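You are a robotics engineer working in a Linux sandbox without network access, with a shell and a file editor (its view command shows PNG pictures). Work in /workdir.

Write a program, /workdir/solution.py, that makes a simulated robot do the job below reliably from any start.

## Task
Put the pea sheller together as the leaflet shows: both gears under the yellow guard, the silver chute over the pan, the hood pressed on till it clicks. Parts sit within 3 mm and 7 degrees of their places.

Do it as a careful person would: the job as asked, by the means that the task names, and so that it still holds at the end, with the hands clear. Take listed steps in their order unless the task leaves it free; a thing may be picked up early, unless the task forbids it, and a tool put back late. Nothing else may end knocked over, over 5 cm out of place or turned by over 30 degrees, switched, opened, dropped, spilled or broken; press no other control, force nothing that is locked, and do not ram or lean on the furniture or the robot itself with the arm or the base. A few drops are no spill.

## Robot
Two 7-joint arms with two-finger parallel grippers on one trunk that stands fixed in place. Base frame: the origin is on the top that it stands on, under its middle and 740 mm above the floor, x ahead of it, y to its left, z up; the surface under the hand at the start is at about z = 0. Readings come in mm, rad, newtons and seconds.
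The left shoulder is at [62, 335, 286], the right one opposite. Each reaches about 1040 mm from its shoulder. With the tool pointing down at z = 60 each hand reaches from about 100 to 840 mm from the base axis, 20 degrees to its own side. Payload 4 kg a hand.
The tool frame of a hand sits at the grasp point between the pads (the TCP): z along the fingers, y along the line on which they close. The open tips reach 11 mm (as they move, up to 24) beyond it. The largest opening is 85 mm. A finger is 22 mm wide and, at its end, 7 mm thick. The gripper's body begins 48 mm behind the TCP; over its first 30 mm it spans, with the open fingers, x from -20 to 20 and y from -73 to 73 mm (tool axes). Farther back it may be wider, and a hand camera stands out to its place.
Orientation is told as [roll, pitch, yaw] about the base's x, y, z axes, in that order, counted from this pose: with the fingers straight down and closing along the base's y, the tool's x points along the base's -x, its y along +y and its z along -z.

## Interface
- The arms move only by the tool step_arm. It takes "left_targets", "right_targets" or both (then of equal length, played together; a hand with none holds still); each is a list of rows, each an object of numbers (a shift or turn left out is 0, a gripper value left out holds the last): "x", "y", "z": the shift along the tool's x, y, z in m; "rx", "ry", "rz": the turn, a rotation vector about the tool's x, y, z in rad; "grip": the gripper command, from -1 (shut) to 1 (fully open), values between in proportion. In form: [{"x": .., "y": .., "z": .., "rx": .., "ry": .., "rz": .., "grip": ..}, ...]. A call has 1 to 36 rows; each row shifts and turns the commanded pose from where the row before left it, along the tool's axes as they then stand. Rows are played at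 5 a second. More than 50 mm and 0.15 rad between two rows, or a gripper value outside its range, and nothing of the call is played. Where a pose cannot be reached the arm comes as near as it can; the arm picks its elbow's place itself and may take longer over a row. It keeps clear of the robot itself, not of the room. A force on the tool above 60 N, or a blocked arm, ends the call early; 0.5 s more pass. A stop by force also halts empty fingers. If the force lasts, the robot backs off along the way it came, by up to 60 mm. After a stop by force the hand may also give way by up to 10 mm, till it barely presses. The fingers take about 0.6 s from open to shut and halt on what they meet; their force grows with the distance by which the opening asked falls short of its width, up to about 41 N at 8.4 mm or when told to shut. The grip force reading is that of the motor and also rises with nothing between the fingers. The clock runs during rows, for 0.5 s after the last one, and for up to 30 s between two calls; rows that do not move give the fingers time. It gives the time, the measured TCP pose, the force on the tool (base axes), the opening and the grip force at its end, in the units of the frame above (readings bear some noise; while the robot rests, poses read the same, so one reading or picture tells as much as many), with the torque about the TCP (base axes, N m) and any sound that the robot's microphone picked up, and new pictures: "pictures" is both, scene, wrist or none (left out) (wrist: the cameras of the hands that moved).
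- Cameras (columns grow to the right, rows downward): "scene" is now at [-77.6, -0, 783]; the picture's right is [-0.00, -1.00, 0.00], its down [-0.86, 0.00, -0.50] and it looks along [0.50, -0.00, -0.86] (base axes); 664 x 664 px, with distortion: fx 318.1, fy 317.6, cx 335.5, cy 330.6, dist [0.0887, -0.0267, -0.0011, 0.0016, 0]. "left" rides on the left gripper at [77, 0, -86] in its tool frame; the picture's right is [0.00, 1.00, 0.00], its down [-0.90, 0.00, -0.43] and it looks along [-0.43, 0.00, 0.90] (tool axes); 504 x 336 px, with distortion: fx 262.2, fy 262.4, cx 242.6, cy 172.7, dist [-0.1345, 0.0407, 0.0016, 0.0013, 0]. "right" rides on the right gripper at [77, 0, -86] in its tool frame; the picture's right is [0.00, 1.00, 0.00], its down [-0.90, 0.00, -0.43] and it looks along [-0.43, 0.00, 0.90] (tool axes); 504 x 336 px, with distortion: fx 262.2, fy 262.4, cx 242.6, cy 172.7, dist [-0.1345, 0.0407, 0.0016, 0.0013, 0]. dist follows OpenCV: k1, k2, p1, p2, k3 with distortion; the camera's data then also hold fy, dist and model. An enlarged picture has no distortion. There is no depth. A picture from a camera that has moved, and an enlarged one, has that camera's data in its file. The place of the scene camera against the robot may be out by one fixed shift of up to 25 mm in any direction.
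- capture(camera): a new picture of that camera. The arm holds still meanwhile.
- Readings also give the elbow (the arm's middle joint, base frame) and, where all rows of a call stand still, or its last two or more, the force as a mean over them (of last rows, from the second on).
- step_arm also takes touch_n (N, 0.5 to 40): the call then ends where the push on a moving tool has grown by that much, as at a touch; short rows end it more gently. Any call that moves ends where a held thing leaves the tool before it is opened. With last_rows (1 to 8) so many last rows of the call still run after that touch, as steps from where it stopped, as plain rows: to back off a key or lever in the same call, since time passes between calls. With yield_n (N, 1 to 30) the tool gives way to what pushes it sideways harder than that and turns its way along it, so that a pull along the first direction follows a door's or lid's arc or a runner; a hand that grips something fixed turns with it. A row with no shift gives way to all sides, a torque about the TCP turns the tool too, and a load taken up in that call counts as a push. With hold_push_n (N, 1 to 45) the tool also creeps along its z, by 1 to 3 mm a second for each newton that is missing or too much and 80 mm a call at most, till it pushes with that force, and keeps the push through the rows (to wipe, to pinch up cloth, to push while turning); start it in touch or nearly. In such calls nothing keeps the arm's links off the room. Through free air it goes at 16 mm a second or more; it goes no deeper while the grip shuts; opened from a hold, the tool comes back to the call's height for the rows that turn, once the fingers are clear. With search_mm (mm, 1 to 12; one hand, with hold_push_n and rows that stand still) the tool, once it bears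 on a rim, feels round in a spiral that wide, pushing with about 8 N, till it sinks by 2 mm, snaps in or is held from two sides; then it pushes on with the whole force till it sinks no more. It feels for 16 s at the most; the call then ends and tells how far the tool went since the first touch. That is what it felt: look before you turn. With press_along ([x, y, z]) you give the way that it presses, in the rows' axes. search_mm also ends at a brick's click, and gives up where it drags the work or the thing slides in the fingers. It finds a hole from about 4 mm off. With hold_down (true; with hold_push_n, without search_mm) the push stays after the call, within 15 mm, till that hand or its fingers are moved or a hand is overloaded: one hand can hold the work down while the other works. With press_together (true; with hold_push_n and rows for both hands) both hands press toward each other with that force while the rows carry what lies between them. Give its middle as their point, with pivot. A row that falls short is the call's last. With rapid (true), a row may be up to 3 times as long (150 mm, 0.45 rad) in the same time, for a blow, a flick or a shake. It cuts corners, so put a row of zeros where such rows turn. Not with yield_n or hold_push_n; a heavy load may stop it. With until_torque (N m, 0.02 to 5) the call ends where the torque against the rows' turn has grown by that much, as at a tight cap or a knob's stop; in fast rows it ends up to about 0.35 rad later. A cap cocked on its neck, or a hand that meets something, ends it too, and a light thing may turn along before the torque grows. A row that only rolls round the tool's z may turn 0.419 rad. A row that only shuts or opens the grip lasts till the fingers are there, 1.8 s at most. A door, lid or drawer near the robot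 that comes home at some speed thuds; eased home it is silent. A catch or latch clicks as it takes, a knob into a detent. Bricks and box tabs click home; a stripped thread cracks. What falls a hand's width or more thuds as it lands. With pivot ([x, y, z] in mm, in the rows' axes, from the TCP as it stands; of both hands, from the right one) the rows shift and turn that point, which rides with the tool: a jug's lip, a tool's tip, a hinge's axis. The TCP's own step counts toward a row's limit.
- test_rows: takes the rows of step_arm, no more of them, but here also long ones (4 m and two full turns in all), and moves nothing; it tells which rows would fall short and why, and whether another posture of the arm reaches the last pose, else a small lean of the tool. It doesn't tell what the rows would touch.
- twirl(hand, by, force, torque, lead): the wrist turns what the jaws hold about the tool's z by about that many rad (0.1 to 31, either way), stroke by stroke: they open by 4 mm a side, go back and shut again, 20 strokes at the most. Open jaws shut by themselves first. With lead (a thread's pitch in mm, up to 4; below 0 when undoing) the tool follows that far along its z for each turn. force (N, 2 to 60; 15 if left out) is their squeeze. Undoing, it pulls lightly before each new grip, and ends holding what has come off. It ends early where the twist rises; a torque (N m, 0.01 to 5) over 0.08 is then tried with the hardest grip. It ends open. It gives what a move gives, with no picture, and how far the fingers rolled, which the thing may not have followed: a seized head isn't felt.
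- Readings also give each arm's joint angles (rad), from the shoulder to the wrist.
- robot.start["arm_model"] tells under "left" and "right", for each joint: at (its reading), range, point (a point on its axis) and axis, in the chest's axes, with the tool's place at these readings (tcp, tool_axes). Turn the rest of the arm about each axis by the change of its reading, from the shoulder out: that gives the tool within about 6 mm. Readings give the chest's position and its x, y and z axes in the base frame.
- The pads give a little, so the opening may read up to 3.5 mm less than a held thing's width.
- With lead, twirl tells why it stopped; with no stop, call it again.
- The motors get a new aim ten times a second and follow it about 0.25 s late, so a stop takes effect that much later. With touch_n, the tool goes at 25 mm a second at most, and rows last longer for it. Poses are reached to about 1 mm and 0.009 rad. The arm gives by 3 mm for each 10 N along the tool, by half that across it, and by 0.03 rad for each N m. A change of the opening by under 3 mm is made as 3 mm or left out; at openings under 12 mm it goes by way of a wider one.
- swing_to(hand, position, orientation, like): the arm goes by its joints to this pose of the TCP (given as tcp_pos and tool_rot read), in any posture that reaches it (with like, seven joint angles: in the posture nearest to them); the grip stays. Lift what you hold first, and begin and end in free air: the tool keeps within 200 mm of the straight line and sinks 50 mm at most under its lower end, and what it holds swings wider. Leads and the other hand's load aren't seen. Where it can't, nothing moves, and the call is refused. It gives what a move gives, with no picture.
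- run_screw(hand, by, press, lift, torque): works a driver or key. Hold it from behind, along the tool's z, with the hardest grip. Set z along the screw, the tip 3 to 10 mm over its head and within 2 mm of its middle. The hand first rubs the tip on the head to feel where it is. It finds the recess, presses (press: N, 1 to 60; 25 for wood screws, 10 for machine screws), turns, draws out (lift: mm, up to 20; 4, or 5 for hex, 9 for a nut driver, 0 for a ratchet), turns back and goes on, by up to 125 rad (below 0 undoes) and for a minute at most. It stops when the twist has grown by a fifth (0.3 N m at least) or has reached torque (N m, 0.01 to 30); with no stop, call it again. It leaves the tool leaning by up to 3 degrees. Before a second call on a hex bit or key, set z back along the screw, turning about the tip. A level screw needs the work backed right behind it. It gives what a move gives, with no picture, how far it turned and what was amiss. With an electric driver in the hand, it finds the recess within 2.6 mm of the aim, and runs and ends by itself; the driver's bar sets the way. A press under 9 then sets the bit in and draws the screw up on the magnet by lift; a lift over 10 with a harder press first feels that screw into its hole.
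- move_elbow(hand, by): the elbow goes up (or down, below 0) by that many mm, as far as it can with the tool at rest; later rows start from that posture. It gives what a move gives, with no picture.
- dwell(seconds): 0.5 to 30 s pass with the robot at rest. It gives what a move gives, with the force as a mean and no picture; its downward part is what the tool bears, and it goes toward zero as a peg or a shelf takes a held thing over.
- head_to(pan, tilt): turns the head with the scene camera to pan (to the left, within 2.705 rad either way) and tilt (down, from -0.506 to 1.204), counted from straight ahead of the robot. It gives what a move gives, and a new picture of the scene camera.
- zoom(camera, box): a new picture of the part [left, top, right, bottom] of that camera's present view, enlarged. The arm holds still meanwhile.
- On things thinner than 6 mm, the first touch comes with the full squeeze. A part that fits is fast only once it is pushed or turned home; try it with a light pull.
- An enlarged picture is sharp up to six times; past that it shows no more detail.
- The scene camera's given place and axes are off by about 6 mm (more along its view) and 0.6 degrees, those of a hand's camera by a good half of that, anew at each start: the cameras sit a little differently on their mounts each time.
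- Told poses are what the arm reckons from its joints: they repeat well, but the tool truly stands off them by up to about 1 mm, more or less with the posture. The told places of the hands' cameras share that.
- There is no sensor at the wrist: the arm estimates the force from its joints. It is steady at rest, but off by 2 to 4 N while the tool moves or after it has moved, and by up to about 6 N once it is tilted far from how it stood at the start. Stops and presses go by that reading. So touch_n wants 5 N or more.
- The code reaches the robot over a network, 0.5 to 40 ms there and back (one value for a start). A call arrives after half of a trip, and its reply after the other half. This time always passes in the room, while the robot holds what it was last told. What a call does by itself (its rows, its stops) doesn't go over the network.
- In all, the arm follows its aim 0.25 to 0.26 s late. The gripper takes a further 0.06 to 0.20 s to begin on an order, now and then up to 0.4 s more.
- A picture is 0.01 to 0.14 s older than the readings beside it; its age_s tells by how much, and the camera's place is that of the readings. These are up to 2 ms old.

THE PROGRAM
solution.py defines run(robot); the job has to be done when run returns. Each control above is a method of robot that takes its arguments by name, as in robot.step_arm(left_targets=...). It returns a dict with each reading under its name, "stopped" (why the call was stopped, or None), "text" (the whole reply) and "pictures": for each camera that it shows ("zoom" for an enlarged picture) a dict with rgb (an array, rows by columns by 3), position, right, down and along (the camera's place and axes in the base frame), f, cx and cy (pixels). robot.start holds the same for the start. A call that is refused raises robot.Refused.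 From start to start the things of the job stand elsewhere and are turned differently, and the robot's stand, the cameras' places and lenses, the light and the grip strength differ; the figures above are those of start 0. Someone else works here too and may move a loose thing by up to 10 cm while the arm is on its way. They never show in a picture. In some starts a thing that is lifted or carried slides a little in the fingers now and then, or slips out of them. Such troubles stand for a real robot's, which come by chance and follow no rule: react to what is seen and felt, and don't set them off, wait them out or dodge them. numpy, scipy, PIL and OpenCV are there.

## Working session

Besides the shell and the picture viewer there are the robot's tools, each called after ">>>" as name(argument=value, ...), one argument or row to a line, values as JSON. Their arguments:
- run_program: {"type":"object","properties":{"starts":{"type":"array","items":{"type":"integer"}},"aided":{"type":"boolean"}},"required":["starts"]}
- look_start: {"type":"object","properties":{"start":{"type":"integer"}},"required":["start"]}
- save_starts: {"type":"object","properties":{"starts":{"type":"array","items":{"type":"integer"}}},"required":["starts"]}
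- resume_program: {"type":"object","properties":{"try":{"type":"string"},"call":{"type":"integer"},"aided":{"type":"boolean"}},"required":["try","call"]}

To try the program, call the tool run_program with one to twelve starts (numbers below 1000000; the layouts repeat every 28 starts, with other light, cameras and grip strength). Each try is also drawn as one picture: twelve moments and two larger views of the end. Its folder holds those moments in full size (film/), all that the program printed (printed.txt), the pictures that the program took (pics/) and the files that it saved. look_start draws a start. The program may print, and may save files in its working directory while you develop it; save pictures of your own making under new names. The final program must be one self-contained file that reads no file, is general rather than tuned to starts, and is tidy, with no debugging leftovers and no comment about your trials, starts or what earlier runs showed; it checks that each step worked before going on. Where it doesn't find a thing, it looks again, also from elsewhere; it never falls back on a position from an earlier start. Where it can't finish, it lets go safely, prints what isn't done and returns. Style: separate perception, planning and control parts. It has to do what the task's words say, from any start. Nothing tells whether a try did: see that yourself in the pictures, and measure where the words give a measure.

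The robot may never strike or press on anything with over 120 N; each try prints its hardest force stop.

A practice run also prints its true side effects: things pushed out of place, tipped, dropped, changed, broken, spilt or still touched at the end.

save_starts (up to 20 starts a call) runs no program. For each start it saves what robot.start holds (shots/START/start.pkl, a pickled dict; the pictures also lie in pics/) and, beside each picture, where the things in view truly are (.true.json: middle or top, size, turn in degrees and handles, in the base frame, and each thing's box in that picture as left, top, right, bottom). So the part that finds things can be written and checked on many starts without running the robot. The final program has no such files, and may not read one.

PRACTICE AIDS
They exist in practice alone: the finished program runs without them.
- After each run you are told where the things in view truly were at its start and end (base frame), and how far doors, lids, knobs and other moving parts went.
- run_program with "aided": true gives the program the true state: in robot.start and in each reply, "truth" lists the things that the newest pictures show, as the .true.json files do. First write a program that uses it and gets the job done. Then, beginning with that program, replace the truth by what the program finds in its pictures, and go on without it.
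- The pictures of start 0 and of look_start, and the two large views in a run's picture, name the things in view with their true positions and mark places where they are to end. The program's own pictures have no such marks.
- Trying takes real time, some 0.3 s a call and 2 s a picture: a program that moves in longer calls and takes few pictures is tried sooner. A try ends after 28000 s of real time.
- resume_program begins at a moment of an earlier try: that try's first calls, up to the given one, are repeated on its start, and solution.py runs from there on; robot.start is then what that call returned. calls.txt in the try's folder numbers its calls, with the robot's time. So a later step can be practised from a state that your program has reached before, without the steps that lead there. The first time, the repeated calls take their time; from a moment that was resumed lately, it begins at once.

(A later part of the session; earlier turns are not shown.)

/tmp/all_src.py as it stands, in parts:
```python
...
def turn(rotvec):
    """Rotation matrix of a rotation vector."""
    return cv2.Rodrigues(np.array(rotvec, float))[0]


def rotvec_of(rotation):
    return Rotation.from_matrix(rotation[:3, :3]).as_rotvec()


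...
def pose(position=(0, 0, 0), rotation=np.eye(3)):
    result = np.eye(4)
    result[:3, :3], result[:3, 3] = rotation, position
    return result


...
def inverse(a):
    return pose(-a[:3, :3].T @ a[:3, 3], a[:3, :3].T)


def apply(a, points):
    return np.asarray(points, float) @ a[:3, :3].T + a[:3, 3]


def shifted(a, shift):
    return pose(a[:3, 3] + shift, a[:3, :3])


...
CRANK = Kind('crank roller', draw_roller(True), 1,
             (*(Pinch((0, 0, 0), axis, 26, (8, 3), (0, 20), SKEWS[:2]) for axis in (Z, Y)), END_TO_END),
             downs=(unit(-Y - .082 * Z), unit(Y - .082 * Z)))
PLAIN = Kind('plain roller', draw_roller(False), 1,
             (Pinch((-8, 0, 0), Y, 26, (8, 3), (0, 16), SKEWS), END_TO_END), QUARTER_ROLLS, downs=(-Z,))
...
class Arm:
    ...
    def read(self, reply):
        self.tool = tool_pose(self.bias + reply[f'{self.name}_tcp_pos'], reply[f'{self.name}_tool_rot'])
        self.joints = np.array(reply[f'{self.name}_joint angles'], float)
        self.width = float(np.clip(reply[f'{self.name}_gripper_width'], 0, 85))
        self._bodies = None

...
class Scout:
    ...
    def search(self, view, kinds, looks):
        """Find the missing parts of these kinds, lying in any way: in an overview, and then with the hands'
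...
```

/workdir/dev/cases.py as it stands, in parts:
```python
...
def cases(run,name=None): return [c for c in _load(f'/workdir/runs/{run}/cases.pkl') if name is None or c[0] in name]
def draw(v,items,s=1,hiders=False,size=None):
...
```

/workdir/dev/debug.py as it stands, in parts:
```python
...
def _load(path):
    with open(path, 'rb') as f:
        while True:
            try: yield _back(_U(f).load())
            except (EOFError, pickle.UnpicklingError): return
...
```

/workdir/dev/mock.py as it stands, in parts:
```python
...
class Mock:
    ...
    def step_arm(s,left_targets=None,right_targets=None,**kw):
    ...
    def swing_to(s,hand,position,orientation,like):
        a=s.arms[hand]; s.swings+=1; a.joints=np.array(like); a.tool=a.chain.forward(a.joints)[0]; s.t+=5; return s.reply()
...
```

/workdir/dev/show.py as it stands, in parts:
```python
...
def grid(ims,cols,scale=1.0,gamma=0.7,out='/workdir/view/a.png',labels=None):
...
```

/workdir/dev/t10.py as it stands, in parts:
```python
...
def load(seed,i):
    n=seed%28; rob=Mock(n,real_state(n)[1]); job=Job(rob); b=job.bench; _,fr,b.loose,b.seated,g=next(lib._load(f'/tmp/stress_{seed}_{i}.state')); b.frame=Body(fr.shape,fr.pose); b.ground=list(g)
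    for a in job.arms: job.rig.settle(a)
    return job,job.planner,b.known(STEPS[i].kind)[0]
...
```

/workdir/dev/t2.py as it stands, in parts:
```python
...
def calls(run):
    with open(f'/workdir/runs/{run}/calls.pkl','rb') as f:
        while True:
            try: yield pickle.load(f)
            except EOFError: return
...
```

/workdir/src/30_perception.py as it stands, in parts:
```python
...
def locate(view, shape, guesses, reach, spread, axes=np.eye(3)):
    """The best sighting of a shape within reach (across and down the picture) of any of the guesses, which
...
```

```bash
cd /workdir && python - <<'E'
import pickle
f=open('runs/024_start222/calls.pkl','rb')
while True:
    try: n,name,kw,r=pickle.load(f)
    except EOFError: break
    if 268<=n<=272:
        print(n,name,{k:(v if not isinstance(v,list) else len(v)) for k,v in kw.items()})
        print('   ',{k:v for k,v in r.items() if k.startswith('left') and 'joint' not in k and 'elbow' not in k})
        if n==270: print(r['text'])
E
```

```text
268 step_arm {'left_targets': 3}
    {'left_tcp_pos': [490.7, 23.5, 176.9], 'left_tool_rot': [-0.002, 0.007, 1.567], 'left_force': [0.9, -0.2, 1.0], 'left_ft_torque': [0.05, 0.13, 0.0], 'left_gripper_width': 56.0, 'left_grip_force': 35.8}
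269 step_arm {'left_targets': 19, 'touch_n': 11}
    {'left_tcp_pos': [490.7, 23.4, 126.2], 'left_tool_rot': [-0.007, 0.005, 1.571], 'left_force': [1.7, 0.0, 1.6], 'left_ft_torque': [0.06, 0.43, 0.02], 'left_gripper_width': 56.0, 'left_grip_force': 35.9}
270 step_arm {'left_targets': 5, 'hold_push_n': 12, 'search_mm': 4, 'press_along': 3}
    {'left_tcp_pos': [489.2, 22.4, 107.9], 'left_tool_rot': [-0.009, 0.009, 1.567], 'left_force': [18.3, -3.3, 3.0], 'left_mean force': [1.64, -1.19, 7.95], 'left_ft_torque': [0.33, 0.29, 0.29], 'left_gripper_width': 56.0, 'left_grip_force': 35.9}
t: 481.6
left_tcp_pos: [489.2, 22.4, 107.9]
left_tool_rot: [-0.009, 0.009, 1.567]
left_force: [18.3, -3.3, 3.0]
left_mean force: [1.64, -1.19, 7.95]
left_ft_torque: [0.33, 0.29, 0.29]
left_gripper_width: 56.0
left_grip_force: 35.9
left_joint angles: [0.646, 0.705, 0.047, 1.51, -0.042, 0.916, 0.988]
left_elbow: [281.0, 170.2, 606.1]
right_tcp_pos: [480.9, -286.7, 522.1]
right_tool_rot: [0.291, 0.002, -1.472]
right_force: [0.3, 1.0, 0.9]
right_mean force: [0.41, 1.07, 0.92]
right_ft_torque: [-0.32, 0.03, -0.12]
right_gripper_width: 26.5
right_grip_force: 0.1
right_joint angles: [0.049, 0.101, -0.059, 1.1, 0.007, 1.651, 1.566]
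right_elbow: [102.0, -332.9, 705.1]
left joints allow a turn about the tool's z of: [2.967, -4.887]
the left tool went since the first touch: [-1.6, -1.2, -3.8]
chest position: [-0.0, 0.1, 285.6]
chest axes: [[1.0, 0.0, 0.0], [0.0, 1.0, 0.0], [0.0, 0.0, 1.0]]
head pan, tilt: [-0.033, 1.107]
271 step_arm {'left_targets': 1}
    {'left_tcp_pos': [489.2, 22.4, 107.8], 'left_tool_rot': [-0.007, 0.009, 1.567], 'left_force': [1.7, -1.4, 0.7], 'left_mean force': [1.87, -1.39, 0.9], 'left_ft_torque': [0.19, 0.34, 0.09], 'left_gripper_width': 64.8, 'left_grip_force': 0.1}
272 step_arm {'left_targets': 7}
    {'left_tcp_pos': [480.0, 22.6, 198.3], 'left_tool_rot': [0.009, 0.0, 1.567], 'left_force': [0.7, -1.0, -0.1], 'left_ft_torque': [0.08, -0.12, -0.11], 'left_gripper_width': 64.8, 'left_grip_force': 0.1}
```

```bash
cd /workdir && cat > dev/t37.py <<'E'
import re,glob,sys,numpy as np,collections
np.set_printoptions(precision=2,suppress=True,linewidth=200)
num=r'-?\d+\.?\d*(?:e[-+]?\d+)?'
def vec(s): return np.array([float(x) for x in re.findall(num,s)])
rows=collections.defaultdict(list); after=[]
for f in sorted(sum([glob.glob(f'runs/{p}_*/log.txt') for p in (sys.argv[1:] or ['01[5-9]','02?'])],[])):
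    L=[l for l in open(f).read().split('\n') if 'EXTRA {\'stopped' not in l and 'STOP' not in l and 'stops so far\': 1}' not in l[-20:] or 'first touch' in l]
    for i,l in enumerate(L):
        if 'refine frame' in l and i+2<len(L) and 'travel' in L[i+1] and 'feel' in L[i+2]:
            name=re.search(r'locate_held (.*?) -?\d',L[i-1]).group(1)
            a=vec(re.search(r'off \[(.*?)\]',L[i+1]).group(1)); b=vec(re.search(r'off \[(.*?)\]',L[i+2]).group(1))
            seen=[re.search(r'off \[(.*?)\]',m) for m in L[i+3:i+9] if 'locate_seated' in m]
            rows[name].append(np.r_[a,b,'feel True' in L[i+2] or b[2]<3.5, vec(seen[0].group(1)) if seen else [np.nan]*3])
        if 'probe at' in l:
            t=[m for m in L[i+1:i+4] if 'travel' in m]
            if t: after.append(('sank' in L[i-1], vec(re.search(r'off \[(.*?)\]',t[0]).group(1)), f.split('/')[1], vec(re.search(r"touch': \[(.*?)\]",L[i-1]).group(1)) if 'touch' in L[i-1] else None))
for k,R in rows.items():
    R=np.array(R); ok=R[:,6]>0
    print(k,len(R),'caught',(~ok).sum(),'before',R[:,:2].mean(0),R[:,:2].std(0),'after',R[ok,3:5].mean(0),R[ok,3:5].std(0),'diff',(R[ok,3:5]-R[ok,:2]).mean(0),(R[ok,3:5]-R[ok,:2]).std(0), '| caught before',R[~ok,:2].mean(0) if (~ok).any() else '', R[~ok,3:5].mean(0) if (~ok).any() else '')
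    g=ok&np.isfinite(R[:,7])&(np.abs(R[:,7:]).max(1)<4)
    print('      corr(before,after)',[round(np.corrcoef(R[ok,j],R[ok,3+j])[0,1],2) for j in (0,1)],'corr(after,seen)',[round(np.corrcoef(R[g,3+j],R[g,7+j])[0,1],2) for j in (0,1)],'seen',R[g,7:9].mean(0),R[g,7:9].std(0))
S=np.array([a[1] for a in after if a[0]]); print('after sank',len(S),S.mean(0),S.std(0),np.abs(S).max(0))
for a in after:
    if not a[0]: print('timed out',a[1:],)
E
python dev/t37.py
```

```text
pea pan 114 caught 6 before [ 0.04 -0.02] [0.39 0.35] after [0.34 0.17] [0.35 0.39] diff [0.32 0.18] [0.31 0.44] | caught before [ 0.22 -0.11] [ 0.35 -0.09]
      corr(before,after) [np.float64(0.65), np.float64(0.3)] corr(after,seen) [np.float64(0.61), np.float64(0.52)] seen [0.33 0.2 ] [0.39 0.36]
bronze bearing 208 caught 0 before [0.02 0.  ] [0.36 0.36] after [ 0.2  -0.04] [0.26 0.35] diff [ 0.18 -0.04] [0.37 0.44] | caught before  
      corr(before,after) [np.float64(0.33), np.float64(0.25)] corr(after,seen) [np.float64(0.43), np.float64(0.57)] seen [ 0.12 -0.04] [0.32 0.32]
crank roller 96 caught 0 before [-0.06  0.03] [0.38 0.4 ] after [0.33 0.1 ] [0.62 0.42] diff [0.38 0.07] [0.7  0.42] | caught before  
      corr(before,after) [np.float64(0.09), np.float64(0.48)] corr(after,seen) [np.float64(0.67), np.float64(-0.02)] seen [0.62 0.15] [0.67 0.48]
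nylon bearing 192 caught 8 before [-0.01  0.01] [0.36 0.37] after [0.11 0.12] [0.27 0.32] diff [0.11 0.11] [0.36 0.42] | caught before [-0.21  0.1 ] [-0.07  0.18]
      corr(before,after) [np.float64(0.38), np.float64(0.25)] corr(after,seen) [np.float64(0.42), np.float64(-0.11)] seen [ 0.08 -0.22] [0.31 0.44]
plain roller 94 caught 0 before [ 0.   -0.05] [0.37 0.4 ] after [0.21 0.01] [0.38 0.47] diff [0.21 0.06] [0.38 0.5 ] | caught before  
      corr(before,after) [np.float64(0.49), np.float64(0.35)] corr(after,seen) [np.float64(0.63), np.float64(0.7)] seen [ 0.2  -0.14] [0.47 0.55]
pressure block 196 caught 13 before [-0.04  0.01] [0.36 0.4 ] after [0.05 0.09] [0.3 0.4] diff [0.08 0.06] [0.35 0.49] | caught before [-0.08 -0.33] [0.11 0.06]
      corr(before,after) [np.float64(0.43), np.float64(0.2)] corr(after,seen) [np.float64(0.1), np.float64(-0.29)] seen [ 0.01 -0.03] [0.32 0.35]
hull chute 90 caught 17 before [-0.   -0.01] [0.37 0.34] after [ 0.32 -0.33] [0.29 0.39] diff [ 0.35 -0.3 ] [0.41 0.54] | caught before [0.12 0.06] [ 0.58 -0.32]
      corr(before,after) [np.float64(0.2), np.float64(-0.05)] corr(after,seen) [np.float64(0.53), np.float64(0.7)] seen [0.24 0.03] [0.37 0.55]
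feed chute 90 caught 15 before [-0.03 -0.06] [0.4  0.45] after [ 0.24 -0.36] [0.39 0.4 ] diff [ 0.31 -0.3 ] [0.45 0.5 ] | caught before [ 0.15 -0.03] [ 0.83 -0.22]
      corr(before,after) [np.float64(0.29), np.float64(0.35)] corr(after,seen) [np.float64(0.8), np.float64(0.45)] seen [ 0.09 -0.97] [0.46 0.41]
gear guard 88 caught 3 before [0.02 0.02] [0.43 0.45] after [ 0.17 -0.02] [0.41 0.34] diff [ 0.14 -0.03] [0.5  0.48] | caught before [-0.29  0.24] [-0.86 -0.42]
      corr(before,after) [np.float64(0.28), np.float64(0.28)] corr(after,seen) [np.float64(-0.11), np.float64(0.61)] seen [-0.14 -0.11] [0.67 0.35]
hood 82 caught 8 before [0.13 0.06] [0.41 0.42] after [ 0.09 -0.04] [0.73 0.47] diff [-0.05 -0.1 ] [0.81 0.57] | caught before [0. 0.] [-0.19 -0.07]
      corr(before,after) [np.float64(0.07), np.float64(0.18)] corr(after,seen) [np.float64(0.25), np.float64(0.25)] seen [-0.   -0.08] [0.45 0.33]
after sank 55 [0.04 0.   0.05] [0.34 0.38 0.37] [0.6 1.1 1. ]
timed out (array([-0.9, -0.7, -5.2]), '016_start33', array([-1.3,  1.3, -2.3]))
timed out (array([-0.3,  2.4, -6.7]), '017_start45', array([-0.8,  1. , -0.8]))
timed out (array([ 0.8 , -2.3 , -3.63]), '017_start57', array([-1.5,  0.5, -1.6]))
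timed out (array([ 0.8 , -2.3 , -3.63]), '017_start57', array([ 1.5, -0.3, -0.9]))
timed out (array([ 0.8,  0.8, -4.3]), '019_start109', array([ 0.3,  0.3, -2.7]))
timed out (array([-0.4,  1.3, -5.5]), '021_start124', array([-4. ,  1. , -4.6]))
timed out (array([ 0.9,  2.3, -7.6]), '021_start129', array([-0.8,  0.9, -0.9]))
timed out (array([-0.4,  0. , -3.9]), '022_start201', array([ 0.2, -0.7, -1. ]))
timed out (array([ 0.1,  0.1, -3.1]), '022_start202', array([ 0. ,  1.7, -2.4]))
timed out (array([-2.2,  1.4, -2.7]), '023_start132', array([-0.4,  0.5, -0.9]))
timed out (array([ 0.7, -0.2, -2.9]), '024_start216', array([ 0.4, -1. , -1.8]))
timed out (array([ 0.3 , -2.5 , -3.18]), '024_start222', array([-1. ,  0.3, -0.1]))
timed out (array([ 0.3 , -2.5 , -3.18]), '024_start222', array([ 1.3, -0.7, -0.1]))
timed out (array([-9.2,  0.2, -5.6]), '024_start222', array([-1.6, -1.2, -3.8]))
```

```bash
cd /workdir && sed -n 1,60p dev/cases.py; grep -n "^def refine" -B2 -A45 src/30_perception.py; grep -n "^def locate(" -A22 src/30_perception.py; grep -n "def holds" -A12 src/40_planning.py;  grep -n "def fill" -A22 src/40_planning.py
```

```text
import lib
from lib import *
lib.RESUME=lib.LAST=None
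exec(open('/workdir/dev/debug.py').read().split('class _Spy')[0],lib.__dict__)
_load=lib._load
def cases(run,name=None): return [c for c in _load(f'/workdir/runs/{run}/cases.pkl') if name is None or c[0] in name]
def draw(v,items,s=1,hiders=False,size=None):
    if size: s=size/v.rgb.shape[1]
    im=cv2.resize((255*(v.rgb/255.)**.75).astype(np.uint8),None,fx=s,fy=s,interpolation=cv2.INTER_CUBIC if s>=1 else cv2.INTER_AREA)
    if hiders: items=[(b.shape,b.pose,'',(0,255,255)) for b in v.hiders]+list(items)
    for sh,T,lab,*col in items:
        if T is None: continue
        p,_=sh.edges_seen(apply(inverse(T),v.eye),900); p=apply(T,p); p=p[apply(inverse(v.camera),p)[:,2]>5]
        if not col and len(p): p=p[v.shows(p)]
        for u in (v.pixels(p)+.5)*s-.5:
            if np.abs(u).max()<9000: cv2.circle(im,(int(u[0]*16),int(u[1]*16)),8,col[0] if col else (255,0,255),-1,cv2.LINE_AA,4)
        if lab: cv2.putText(im,lab,(4,16),0,.5,(255,255,0),1,cv2.LINE_AA)
    return im
def show(c,run='',**k):
    name,n,a,r,t=c; lab=f'{run[4:]} #{n} {name[-6:]} '
    if name in('overview','all_round'): return [draw(a[0],[],**k)]
    if name=='discover_leaflet': return [draw(a[0],[(LEAFLET.shape,r,lab)],**k)]
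    if name=='calibrate': return [draw(View(v.rgb,v.f,v.middle,v.camera@r[1],v.hiders),[(FRAME.shape,r[0],lab)],**k) for v in a[0]]
    return [draw(a[0],[(getattr(a[1],'shape',a[1]),r.pose,lab+f'{r.score:.2f}')],**k)]
if __name__=='__main__':
    ims=[]
    for spec in sys.argv[2:]:
        run,_,cond=spec.partition(':'); run=os.path.basename(glob.glob(f'/workdir/runs/{run}')[-1])
        for c in cases(run):
            name,n=c[:2]; kind=getattr(c[2][1],'name','') if len(c[2])>1 else ''; score=getattr(c[3],'score',1)
            if not cond or eval(cond): ims+=show(c,run,**eval(f'dict({sys.argv[1]})'))
    grid(ims,min(len(ims),max(1,1560//ims[0].shape[1])),1,gamma=1)
245-
246-
247:def refine(view, shape, guess, spread, reach, axes=np.eye(3)):
248-    """Fit a shape that is near a guess; spread bounds the shifts and turns of its middle in the given axes."""
249-    pivot = pose(apply(guess, shape.middle), axes)
250-    rest = inverse(pivot) @ guess
251-    finest = np.clip(2.5 * view.grain(pivot[:3, 3]), .5, reach)
252-    x = adjust(shape, [view], lambda x, _: pivot @ nudge(x) @ rest, spread, np.geomspace(reach, finest, 6))
253-    return judge(view, shape, pivot @ nudge(x) @ rest)
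254-
255-
256-def polished(view, shape, seen, spread, axes):
257-    """A middling sighting, or a better one next to it: the two edges of a thin wall are easily mistaken."""
258-    for _ in range(2):
259-        if not .4 < seen.score < .85:
260-            break
261-        hops = np.array(list(itertools.product((-1, 0, 1), repeat=2))) * np.minimum(spread[:2], 1.6) @ axes.T[:2]
262-        better = max((refine(view, shape, shifted(seen.pose, hop), spread, 1.2, axes) for hop in hops), key=score_of)
263-        if better.score < seen.score + .04:
264-            break
265-        seen = better
266-    return seen
267-
268-
269-def coarse_grain(shape):
270-    return max(.75, shape.radius / 40)
271-
272-
273-def turn_steps(shape, span):
274-    """Angles up to span either way, close enough together for a search."""
275-    count = int(np.ceil(span * shape.radius / (2.8 * coarse_grain(shape))))
276-    return np.arange(-count, count + 1) * span / max(count, 1)
277-
278-
279-def locate(view, shape, guesses, reach, spread, axes=np.eye(3)):
280-    """The best sighting of a shape within reach (across and down the picture) of any of the guesses, which
281-    share about one middle. They are slid in the plane of the first two axes; the best few are then fitted."""
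282-    middle, grain = apply(guesses[0], shape.middle), coarse_grain(shape)
283-    size = np.linalg.norm(shape.verts - shape.middle, axis=1).max()
284-    patch = view.crop(middle, 1.3 * size + np.max(reach) + 6 * grain, grain)
285-    span = (np.ones(2) * reach / grain).astype(int)
286-
287-    def slide(maps, pixels, *first):
288-        windows = sliding_window_view(maps, 2 * span[::-1] + 1, axis=(-2, -1))
289-        column, row = np.clip(np.round(pixels).astype(int) - span, 0, len(patch.rgb) - 2 * span - 1).T
290-        return windows[(*first, row, column)].sum(axis=0) / (len(pixels) + 4)
291-    ranked = []
292-    for guess in guesses:
279:def locate(view, shape, guesses, reach, spread, axes=np.eye(3)):
280-    """The best sighting of a shape within reach (across and down the picture) of any of the guesses, which
281-    share about one middle. They are slid in the plane of the first two axes; the best few are then fitted."""
282-    middle, grain = apply(guesses[0], shape.middle), coarse_grain(shape)
283-    size = np.linalg.norm(shape.verts - shape.middle, axis=1).max()
284-    patch = view.crop(middle, 1.3 * size + np.max(reach) + 6 * grain, grain)
285-    span = (np.ones(2) * reach / grain).astype(int)
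286-
287-    def slide(maps, pixels, *first):
288-        windows = sliding_window_view(maps, 2 * span[::-1] + 1, axis=(-2, -1))
289-        column, row = np.clip(np.round(pixels).astype(int) - span, 0, len(patch.rgb) - 2 * span - 1).T
290-        return windows[(*first, row, column)].sum(axis=0) / (len(pixels) + 4)
291-    ranked = []
292-    for guess in guesses:
293-        _, pixels, across, _ = outline(patch, shape, guess, 260)
294-        colours = [slide(patch.paint(name), spots) for name, spots in painted(patch, shape, guess, 40).items()]
295-        if len(pixels) > 10 and colours:
296-            merit = slide(patch.strokes, pixels, facing_of(across)) * (.3 + np.mean(colours, axis=0))
297-            shift = np.array(np.unravel_index(merit.argmax(), merit.shape)[::-1]) - span
298-            start = apply(guess, shape.middle)
299-            moved = patch.points_at(patch.pixels(start) + shift, start, axes[:, 2]) - start
300-            ranked.append((merit.max(), shifted(guess, moved)))
301-    ranked.sort(key=lambda entry: -entry[0])
170:    def holds(self, step, at):
171-        """Whether a step's part counts as seated at a pose. A roller may have rolled any way."""
172-        off, middle = inverse(self.seat(step)) @ at, step.kind.shape.middle
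173-        if step.kind in (CRANK, PLAIN):
174-            askew = np.arccos(np.clip(off[0, 0], -1, 1))
175-        else:
176-            askew = min(angle_between(off, twin) for twin in step.kind.twins)
177-        return askew < .1 and np.linalg.norm(apply(off, middle) - middle) < 2.8
178-
179-    def fill(self, step):
180-        self.seated.append(Thing(step.kind.shape, self.seat(step), kind=step.kind))
181-
182-    def unseat(self, step, at):
179:    def fill(self, step):
180-        self.seated.append(Thing(step.kind.shape, self.seat(step), kind=step.kind))
181-
182-    def unseat(self, step, at):
183-        self.seated.remove(self.sitter(step))
184-        self.add(step.kind, at, astray=True)
185-
186-    def on_board(self, points):
187-        local, board = apply(inverse(self.frame.pose), points), FRAME.shape
188-        return np.all((local[..., :2] > board.lo[:2]) & (local[..., :2] < board.hi[:2]), axis=-1)
189-
190-
191-@dataclass(eq=False)
192-class Grasp:
193-    pinch: Pinch
194-    closing: np.ndarray     # the tool's pose in the part's axes as the jaws begin to close
195-    held: np.ndarray        # the same once the part has turned square with the pads
196-    cost: float
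197-
198-
199-@dataclass(eq=False)
200-class Laying:
201-    """A way to lay a held part down."""
```

```bash
cd /workdir && for r in 024_start222 024_start216 023_start132 022_start202 022_start201 021_start129 021_start124; do echo "== $r"; grep -v "EXTRA {'stopped\|STOP" runs/$r/log.txt | grep -B3 -A5 -P "first touch': \[[^\]]*\](, 'stops so far': \d+)?}" | cut -c1-165 | grep -v "release\|refine frame" | head -24; done
```

```text
== 024_start222
 145.2 #94     travel right True to [536.38 -29.41 177.98] off [ 0.28 -0.09 -0.58] 0.1 w 18.7
 149.5 #95     feel True off [ 0.48 -0.69  4.12] F [-3.1 -0.3 10.5]
 166.2 #96     EXTRA {'the right tool went since the first touch': [-1.0, 0.3, -0.1]}
 166.2 #96     probe at [536.06 -29.7  116.  ]
 183.2 #97     EXTRA {'the right tool went since the first touch': [1.3, -0.7, -0.1]}
 183.2 #97     probe at [537.26 -30.4  116.1 ]
 185.5 #98     travel right True to [537.26 -30.4  187.98] off [ 0.3  -2.5  -3.18] 0.0 w 18.7
 185.5 #99     locate_held bronze bearing 0.87 shown 0.82 at [536.82 -32.3  162.66]  slid [ 0.06 -0.19  2.33] [ 0.01 -0.54  0.04]
 187.3 #101    travel right True to [536.58 -29.73 190.31] off [0.21 0.04 0.09] 0.2 w 18.7
--
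 459.7 #268    travel left True to [489.98  23.84 176.96] off [ 0.46 -0.08 -0.06] 0.2 w 56.0
 463.7 #269    feel False off [ 0.46 -0.18 15.24] F [1.7 0.  1.6]
 481.6 #270    EXTRA {'the left tool went since the first touch': [-1.6, -1.2, -3.8]}
 481.6 #270    probe at [488.94  22.66 107.9 ]
 484.8 #272    travel left False to [488.94  22.66 203.9 ] off [-9.2  0.2 -5.6] 1.2 w 64.8
 484.8 #273    locate_seated hull chute 0.50 shown 0.78 at [489.57  24.53 104.27]  off [-0.39 -0.09  0.35]
 484.8 #273 fit ==== 10 feed chute
== 024_start216
 405.1 #256    travel right True to [323.35 -89.72 177.67] off [-0.54  0.46 -0.07] 0.2 w 56.2
 409.1 #257    feel False off [-0.64 -0.24 16.73] F [-0.6  1.1 -1. ]
 427.0 #258    EXTRA {'the right tool went since the first touch': [0.4, -1.0, -1.8]}
 427.0 #258    probe at [323.61 -90.26 111.1 ]
 430.2 #260    travel right True to [323.61 -90.26 207.1 ] off [ 0.7 -0.2 -2.9] 0.0 w 64.4
 430.2 #261    locate_seated hull chute 0.83 shown 0.90 at [323.11 -90.47 103.14]  off [-0.5  -0.51 -0.89]
 430.2 #261 fit ==== 10 feed chute
== 023_start132
 646.2 #421    travel right True to [324.72 -90.95 177.36] off [-0.53  0.62  0.64] 0.1 w 56.0
 650.9 #422    feel False off [-0.23  0.12  4.24] F [0.8 1.  1.5]
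 668.1 #423    EXTRA {'the right tool went since the first touch': [-0.4, 0.5, -0.9]}
 668.1 #423    probe at [324.18 -90.33 114.4 ]
 671.4 #425    travel right True to [324.18 -90.33 210.4 ] off [-2.2  1.4 -2.7] 0.7 w 64.8
 671.4 #426    locate_seated hull chute 0.93 shown 0.78 at [324.88 -89.74 102.92] err [-0.12 -0.74  0.92] yaw -0.2 tilt 3.3/4 off [ 0.71  0.55 -0.89]
 671.4 #426 fit ==== 10 feed chute
== 022_start202
 451.6 #277    travel right True to [490.55  25.67 176.55] off [ 0.42 -0.41  0.05] 0.3 w 56.2
 455.6 #278    feel False off [ 0.12 -0.31 16.85] F [-0.6  1.7 -3.4]
 473.5 #279    EXTRA {'the right tool went since the first touch': [0.0, 1.7, -2.4]}
 473.5 #279    probe at [490.87  26.66 110.1 ]
 476.8 #281    travel right True to [490.87  26.66 206.1 ] off [ 0.1  0.1 -3.1] 2.0 w 64.7
 476.8 #282    locate_seated hull chute 0.87 shown 0.90 at [490.85  23.48 103.11]  off [ 0.4  -0.71 -0.71]
 476.8 #282 fit ==== 10 feed chute
== 022_start201
 470.9 #295    travel left True to [418.63 -29.52 217.63] off [-0.35  0.51 -0.43] 0.2 w 42.0
 475.6 #296    feel False off [-0.45  0.11  9.17] F [-1.2  1.1  0.7]
 493.2 #297    EXTRA {'the left tool went since the first touch': [0.2, -0.7, -1.0]}
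 493.2 #297    probe at [418.98 -30.21 144.5 ]
 496.5 #299    travel left True to [418.98 -30.21 247.5 ] off [-0.4  0.  -3.9] 0.1 w 50.1
 496.5 #300    locate_seated gear guard 0.89 shown 0.82 at [416.96 -30.52 109.28]  off [-0.81 -0.64 -0.22]
 496.5 #300 fit ==== 12 hood
== 021_start129
  90.8 #57     travel left True to [ 481.49 -140.39   72.7 ] off [ 0.25 -0.04 -0.4 ] 0.2 w 2.9
  92.5 #58     feel False off [0.25 0.36 8.7 ] F [ 0.   1.3 -2.4]
 110.0 #59     EXTRA {'the left tool went since the first touch': [-0.8, 0.9, -0.9]}
 110.0 #59     probe at [ 480.34 -139.63   61.1 ]
 113.2 #61     travel left False to [ 480.34 -139.63  121.1 ] off [ 0.9  2.3 -7.6] 0.6 w 9.9
 113.2 #62     locate_seated pea pan 0.91 shown 0.85 at [490.18 -97.43  34.6 ] err [ 0.18 -0.43 -0.4 ] yaw -0.4 tilt 0.2/0 off [ 0.89  0.77 -0.33]
 113.2 #62  fit ==== 1 bronze bearing
== 021_start124
 950.2 #608    travel left True to [496.18 -29.87 196.02] off [ 0.45  0.13 -0.12] 0.3 w 9.9
 951.6 #609    feel True off [ 0.95 -0.27  5.68] F [-1.4  2.1  9.1]
 968.3 #610    EXTRA {'the left tool went since the first touch': [-4.0, 1.0, -4.6]}
 968.3 #610    probe at [492.93 -29.04 184.6 ]
 971.1 #612    travel left True to [492.93 -29.04 244.6 ] off [-0.4  1.3 -5.5] 0.9 w 18.0
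 971.1 #613    locate_seated hood 0.79 shown 0.86 at [490.46 -29.52 153.75] err [ 0.46  0.48 -1.25] yaw -0.5 tilt 1.0/0 off [-0.56  0.13 -1.35]
 971.1 #613 press_home 
```

```bash
cd /workdir && python - <<'E'
import pickle
f=open('runs/024_start222/calls.pkl','rb')
while True:
    try: n,name,kw,r=pickle.load(f)
    except EOFError: break
    if n==270: print(kw)
E
cp solution.py /tmp/solution_clean_024.py; cp -r src /tmp/src_024
cat > solution.py <<'E'
def run(robot):
    def say(tag, r):
        print(tag, r['t'], r['left_tcp_pos'], r['left_tool_rot'], r['left_force'], r['left_ft_torque'], r['stopped'] and r['stopped'][:90], [(k, v) for k, v in r.items() if 'touch' in k or 'gave' in k])
    say('start', robot.start)
    r = robot.step_arm(left_targets=[{'z': 0.0}] * 5, hold_push_n=12, search_mm=4, press_along=[0.005, 0.007, 1.0]); say('probe', r)
    r = robot.step_arm(left_targets=[{'z': 0.0}] * 5, yield_n=3); say('yield', r)
    r = robot.step_arm(left_targets=[{'z': 0.0}] * 3); say('still', r)
    r = robot.step_arm(left_targets=[{'grip': .52}]); say('open', r)
    r = robot.step_arm(left_targets=[{'z': 0.0}] * 3); say('still', r)
    r = robot.step_arm(left_targets=[{'z': -0.015}] * 6, pictures='wrist'); say('up', r)
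E
```

```text
{'left_targets': [{'z': 0.0}, {'z': 0.0}, {'z': 0.0}, {'z': 0.0}, {'z': 0.0}], 'hold_push_n': 12, 'search_mm': 4, 'press_along': [-0.004999979166692708, 0.006999855334370263, 0.9999630004323314]}
```

>>> resume_program(
  try="024_start222",
  call=269,
)

```text
start 222: the program ran to its end; ended at 488 s after 6 calls; force stops 0; side effects: none; picture: runs/025_start222/film.png
truly, at the start (base frame, mm): pea pan middle [354.0, -206.0, 17.0], turned 0.0 degrees; bronze bearing middle [536.0, -199.0, 7.0], turned -134.0 degrees; bronze bearing middle [319.0, 8.0, 7.0], turned 75.0 degrees; nylon bearing middle [337.0, 206.0, 13.0], turned 43.0 degrees; nylon bearing middle [282.0, 69.0, 13.0], turned 81.0 degrees; pressure block middle [190.0, -43.0, 10.0], turned -17.0 degrees; pressure block middle [540.0, 78.0, 10.0], turned 91.0 degrees; crank roller middle [859.0, -128.0, 11.0], turned -7.0 degrees; plain roller middle [778.0, 113.0, 13.0], turned -103.0 degrees; feed chute middle [168.0, 203.0, 23.0], turned -63.0 degrees; hull chute middle [206.0, -296.0, 18.0], turned 125.0 degrees; gear guard middle [274.0, -110.0, 38.0], turned -159.0 degrees; roller hood middle [660.0, -170.0, 16.0], turned 74.0 degrees
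truly, at the end (base frame, mm): pea pan middle [490.0, -97.0, 35.0], turned 0.0 degrees; bronze bearing middle [536.0, -30.0, 93.0], turned 0.0 degrees; nylon bearing middle [444.0, -30.0, 113.0], turned 0.0 degrees; nylon bearing middle [536.0, -30.0, 113.0], turned 0.0 degrees; pressure block middle [444.0, -30.0, 137.0], turned 0.0 degrees; pressure block middle [536.0, -30.0, 137.0], turned -179.0 degrees; crank roller middle [506.0, -30.0, 74.0], turned 0.0 degrees; plain roller middle [483.0, -30.0, 126.0], turned 0.0 degrees; feed chute middle [168.0, 203.0, 23.0], turned -63.0 degrees; hull chute middle [489.0, 25.0, 102.0], turned 0.0 degrees; gear guard middle [274.0, -110.0, 38.0], turned -159.0 degrees; roller hood middle [660.0, -170.0, 16.0], turned 74.0 degrees; roller rest middle [746.0, 35.0, 14.0], turned -31.0 degrees; leaflet middle [781.0, 321.0, 133.0], turned -2.0 degrees
start 463.7 [490.5, 23.2, 126.3] [-0.007, 0.005, 1.571] [1.7, 0.0, 1.6] [0.06, 0.43, 0.02] stopped in row 17 (left hand): the force on the tool changed by as much as was asked; the  []
probe 481.6 [489.4, 21.5, 107.5] [-0.007, 0.01, 1.569] [0.9, -1.1, 11.5] [0.03, 0.71, 0.37] None [('the left tool went since the first touch', [-1.5, -2.0, -4.3])]
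yield 483.1 [489.3, 21.5, 107.4] [-0.009, 0.01, 1.566] [1.6, -1.5, 8.9] [0.09, 0.4, 0.9] None []
still 484.2 [489.3, 21.5, 107.4] [-0.009, 0.01, 1.566] [0.8, -1.2, 9.3] [0.01, 0.23, 0.47] None []
open 485.5 [489.3, 21.5, 107.4] [-0.009, 0.011, 1.564] [1.5, -0.8, 2.1] [0.12, 0.23, -0.06] None []
still 486.6 [489.3, 21.5, 107.4] [-0.009, 0.011, 1.565] [1.4, -0.8, 2.1] [0.11, 0.21, -0.05] None []
up 488.3 [486.6, 24.0, 192.2] [-0.018, 0.0, 1.541] [2.0, -1.0, 1.4] [0.19, 0.37, -0.12] None []
```

```bash
cd /workdir && cat > solution.py <<'E'
def run(robot):
    def say(tag, r):
        print(tag, r['t'], r['left_tcp_pos'], r['left_tool_rot'], r['left_force'], r['left_ft_torque'], r['stopped'] and r['stopped'][:90], [(k, v) for k, v in r.items() if 'touch' in k or 'gave' in k])
    say('start', robot.start)
    r = robot.step_arm(left_targets=[{'z': 0.0}] * 5, hold_push_n=12, search_mm=4, press_along=[-0.005, 0.007, 1.0]); say('probe', r)
    try:
        r = robot.swing_to(hand='left', position=r['left_tcp_pos'], orientation=r['left_tool_rot'], like=r['left_joint angles']); say('swing', r)
        print(r['text'][:300])
    except robot.Refused as e:
        print('refused', e)
    r = robot.step_arm(left_targets=[{'grip': .52}]); say('open', r)
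    r = robot.step_arm(left_targets=[{'z': -0.003}]); say('up', r)
    r = robot.step_arm(left_targets=[{'z': -0.015}] * 5); say('up', r)
E
```

```text
(no output)
```

>>> resume_program(
  try="024_start222",
  call=269,
)

```text
start 222: the program ran to its end; ended at 485 s after 5 calls; force stops 0; side effects: none; picture: runs/026_start222/film.png
truly, at the start (base frame, mm): pea pan middle [354.0, -206.0, 17.0], turned 0.0 degrees; bronze bearing middle [536.0, -199.0, 7.0], turned -134.0 degrees; bronze bearing middle [319.0, 8.0, 7.0], turned 75.0 degrees; nylon bearing middle [337.0, 206.0, 13.0], turned 43.0 degrees; nylon bearing middle [282.0, 69.0, 13.0], turned 81.0 degrees; pressure block middle [190.0, -43.0, 10.0], turned -17.0 degrees; pressure block middle [540.0, 78.0, 10.0], turned 91.0 degrees; crank roller middle [859.0, -128.0, 11.0], turned -7.0 degrees; plain roller middle [778.0, 113.0, 13.0], turned -103.0 degrees; feed chute middle [168.0, 203.0, 23.0], turned -63.0 degrees; hull chute middle [206.0, -296.0, 18.0], turned 125.0 degrees; gear guard middle [274.0, -110.0, 38.0], turned -159.0 degrees; roller hood middle [660.0, -170.0, 16.0], turned 74.0 degrees
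truly, at the end (base frame, mm): pea pan middle [490.0, -97.0, 35.0], turned 0.0 degrees; bronze bearing middle [444.0, -30.0, 93.0], turned 180.0 degrees; bronze bearing middle [536.0, -30.0, 93.0], turned 0.0 degrees; nylon bearing middle [444.0, -30.0, 113.0], turned 0.0 degrees; nylon bearing middle [536.0, -30.0, 113.0], turned 0.0 degrees; pressure block middle [444.0, -30.0, 137.0], turned 0.0 degrees; pressure block middle [536.0, -30.0, 137.0], turned -179.0 degrees; crank roller middle [506.0, -30.0, 74.0], turned 0.0 degrees; plain roller middle [483.0, -30.0, 126.0], turned 0.0 degrees; feed chute middle [168.0, 203.0, 23.0], turned -63.0 degrees; hull chute middle [491.0, 25.0, 102.0], turned 0.0 degrees; gear guard middle [274.0, -110.0, 38.0], turned -159.0 degrees; roller hood middle [660.0, -170.0, 16.0], turned 74.0 degrees; roller rest middle [746.0, 35.0, 14.0], turned -31.0 degrees; leaflet middle [781.0, 321.0, 133.0], turned -2.0 degrees
start 463.7 [490.5, 23.2, 126.3] [-0.007, 0.005, 1.571] [1.7, 0.0, 1.6] [0.06, 0.43, 0.02] stopped in row 17 (left hand): the force on the tool changed by as much as was asked; the  []
probe 481.6 [490.8, 23.7, 107.2] [-0.004, 0.016, 1.581] [2.8, 3.6, 6.4] [0.22, 0.94, -0.28] None [('the left tool went since the first touch', [0.0, 0.2, -4.5])]
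swing 482.3 [490.6, 23.7, 107.2] [-0.002, 0.016, 1.581] [1.2, 0.7, 0.3] [0.15, 0.35, 0.1] None []
t: 482.3
left_tcp_pos: [490.6, 23.7, 107.2]
left_tool_rot: [-0.002, 0.016, 1.581]
left_force: [1.2, 0.7, 0.3]
left_ft_torque: [0.15, 0.35, 0.1]
left_gripper_width: 56.0
left_grip_force: 36.5
left_joint angles: [0.639, 0.707, 0.049, 1.508, -0.054, 0.916, 0.99]
left_elbow: [282.9, 170.9, 606.0]
right_
open 483.2 [490.6, 23.5, 107.1] [-0.004, 0.016, 1.581] [1.4, 0.0, 0.4] [0.01, 0.43, 0.02] None []
up 483.9 [491.2, 24.0, 110.5] [-0.004, 0.014, 1.581] [1.5, 0.1, -1.0] [0.09, 0.24, -0.17] None []
up 485.4 [490.4, 25.3, 185.8] [-0.004, 0.016, 1.581] [0.7, -1.0, -0.5] [0.15, -0.04, -0.19] None []
```

```bash
cd /workdir && cp /tmp/solution_clean_024.py solution.py && sed -n 301,312p src/30_perception.py && cat dev/lib.py | head -40 && cat > dev/t38.py <<'E'
from cases import *
import time
def cocked(view, kind, seat):
    shape = PLAIN.shape if kind is CRANK else kind.shape
    pivot = apply(seat, shape.middle)
    guesses=[]
    for axis, half in ((X, (shape.hi-shape.lo)[1]/2), (Y, (shape.hi-shape.lo)[0]/2)):
        for angle in (-.24,-.16,-.08,.08,.16,.24):
            guesses.append(shifted(seat @ pose(shape.middle, turn(axis*angle)) @ pose(-shape.middle), Z*abs(angle)*half))
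    return locate(view, shape, guesses, 3, (1.5,1.5,1.5,.05,.05,.05))
if __name__=='__main__':
    for c in cases('024_start222',['locate_seated']):
        name,n,a,r,t=c; t0=time.time()
        s=cocked(*a); off=inverse(a[2])@s.pose
        print(n,a[1].name,round(r.score,2),round(s.score,2),(apply(off,a[1].shape.middle)-a[1].shape.middle).round(1),rotvec_of(off).round(2),round(time.time()-t0,1))
        if n==273: grid([draw(a[0],[(a[1].shape,s.pose,'')],size=900)],1,1,gamma=1)
E
cd dev && python t38.py
```

```text
    ranked.sort(key=lambda entry: -entry[0])
    best, tried = Sighting(guesses[0]), []
    for merit, guess in ranked:
        if len(tried) == 4 or merit < max(.3, .82 * ranked[0][0]):
            break
        if all(angle_between(guess, other) > .2 or gap_between(guess, other) > 3 * grain for other in tried):
            tried.append(guess)
            best = max(best, refine(view, shape, guess, spread, 2.8 * grain, axes), key=score_of)
    return polished(view, shape, best, spread, axes) if view.grain(middle) < .6 else best


def lying_spread(kind):
import sys,glob,pickle,json,time; sys.path.insert(0,'/workdir/dev')
import os
src=''.join(open(f).read() for f in sorted(glob.glob('/workdir/src/*.py')))
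open('/tmp/all_src.py','w').write(src)
exec(compile(src,'/tmp/all_src.py','exec'))
from show import grid
np.set_printoptions(precision=2,suppress=True,linewidth=200)
64 pea pan 0.94 0.95 [0.4 0.4 0.4] [ 0. -0.  0.] 0.3
81 bronze bearing 0.92 0.93 [0.3 0.2 0.9] [ 0.01  0.01 -0.  ] 0.2
107 bronze bearing 0.92 0.92 [0.4 0.3 1.3] [ 0.    0.01 -0.  ] 0.3
143 crank roller 0.78 0.78 [0.  0.5 0.1] [-0.08 -0.   -0.  ] 0.3
161 nylon bearing 0.91 0.9 [0.  0.8 0.7] [-0.01  0.01  0.  ] 0.3
178 nylon bearing 0.9 0.9 [ 0.4 -1.5  1.5] [-0.01 -0.    0.  ] 0.3
216 plain roller 0.69 0.7 [1.4 0.4 0.1] [ 0.08  0.   -0.  ] 0.7
236 pressure block 0.93 0.92 [ 0.1  0.2 -0. ] [-0.01  0.    0.01] 0.3
255 pressure block 0.91 0.91 [ 0.1 -0.  -0.8] [-0.    0.    0.02] 0.3
273 hull chute 0.5 0.92 [-1.3  1.2  6.1] [-0.06 -0.16  0.  ] 0.4
296 feed chute 0.8 0.8 [ 0.2 -1.  -0.8] [ 0.06  0.01 -0.  ] 0.9
312 gear guard 0.85 0.88 [0.3 0.4 1.1] [-0.    0.01 -0.01] 0.3
335 hood 0.74 0.72 [-1.1  0.2  0.1] [-0.01  0.    0.  ] 0.8
```

View /workdir/view/a.png

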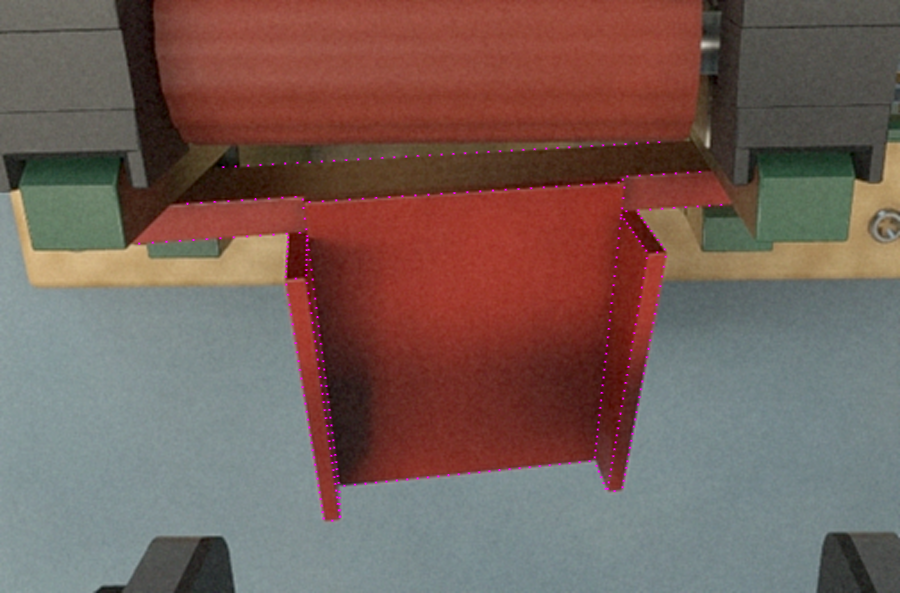

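```bash
cd /workdir/dev && cat > t39.py <<'E'
from t38 import *
import sys
n_all=0
for d in sorted(sum([glob.glob(f'/workdir/runs/{p}_*/cases.pkl') for p in sys.argv[1:]],[])):
    run=d.split('/')[-2]
    for c in _load(d) if False else cases(run,['locate_seated']):
        name,n,a,r,t=c; n_all+=1
        if r.score>.86: continue
        s=cocked(*a); off=inverse(a[2])@s.pose
        if s.score>r.score+.08: print(run,n,a[1].name,round(r.score,2),round(s.score,2),(apply(off,a[1].shape.middle)-a[1].shape.middle).round(1),rotvec_of(off).round(2),flush=True)
print(n_all)
E
sed -i 's/for c in _load(d) if False else cases/for c in cases/' t39.py
(timeout 560 python t39.py 019 020 021 > /tmp/a.txt 2>&1 &) ; timeout 560 python t39.py 022 023 024 > /tmp/b.txt 2>&1; sleep 5; cat /tmp/a.txt /tmp/b.txt
```

```text
019_start104 67 pea pan 0.69 0.94 [ 1.1  0.1 -0.2] [ 0. -0.  0.]
019_start90 122 crank roller 0.51 0.66 [ 1.8 -0.2  0.7] [ 0.08 -0.   -0.02]
019_start94 61 pea pan 0.79 0.92 [-0.   0.3 -0.8] [ 0.01 -0.    0.  ]
019_start97 282 hood 0.69 0.77 [ 0.7  1.  -3.2] [ 0.06  0.05 -0.01]
020_start109 134 crank roller 0.52 0.68 [3.4 0.  2.1] [0.16 0.01 0.  ]
020_start120 486 hood 0.67 0.78 [-0.5  0.5 -1.8] [ 0.05  0.08 -0.  ]
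020_start121 381 hood 0.75 0.9 [ 0.9 -0.7 -5.3] [-0.02 -0.01  0.  ]
021_start118 161 crank roller 0.66 0.75 [2.7 1.1 1.9] [-0.14 -0.09 -0.01]
438
022_start209 280 gear guard 0.75 0.87 [0.3 0.4 0.8] [ 0.    0.02 -0.  ]
023_start134 118 crank roller 0.49 0.7 [ 2.1 -0.6  0.6] [-0.08  0.   -0.02]
024_start222 273 hull chute 0.5 0.92 [-1.3  1.2  6.1] [-0.06 -0.16  0.  ]
412
```

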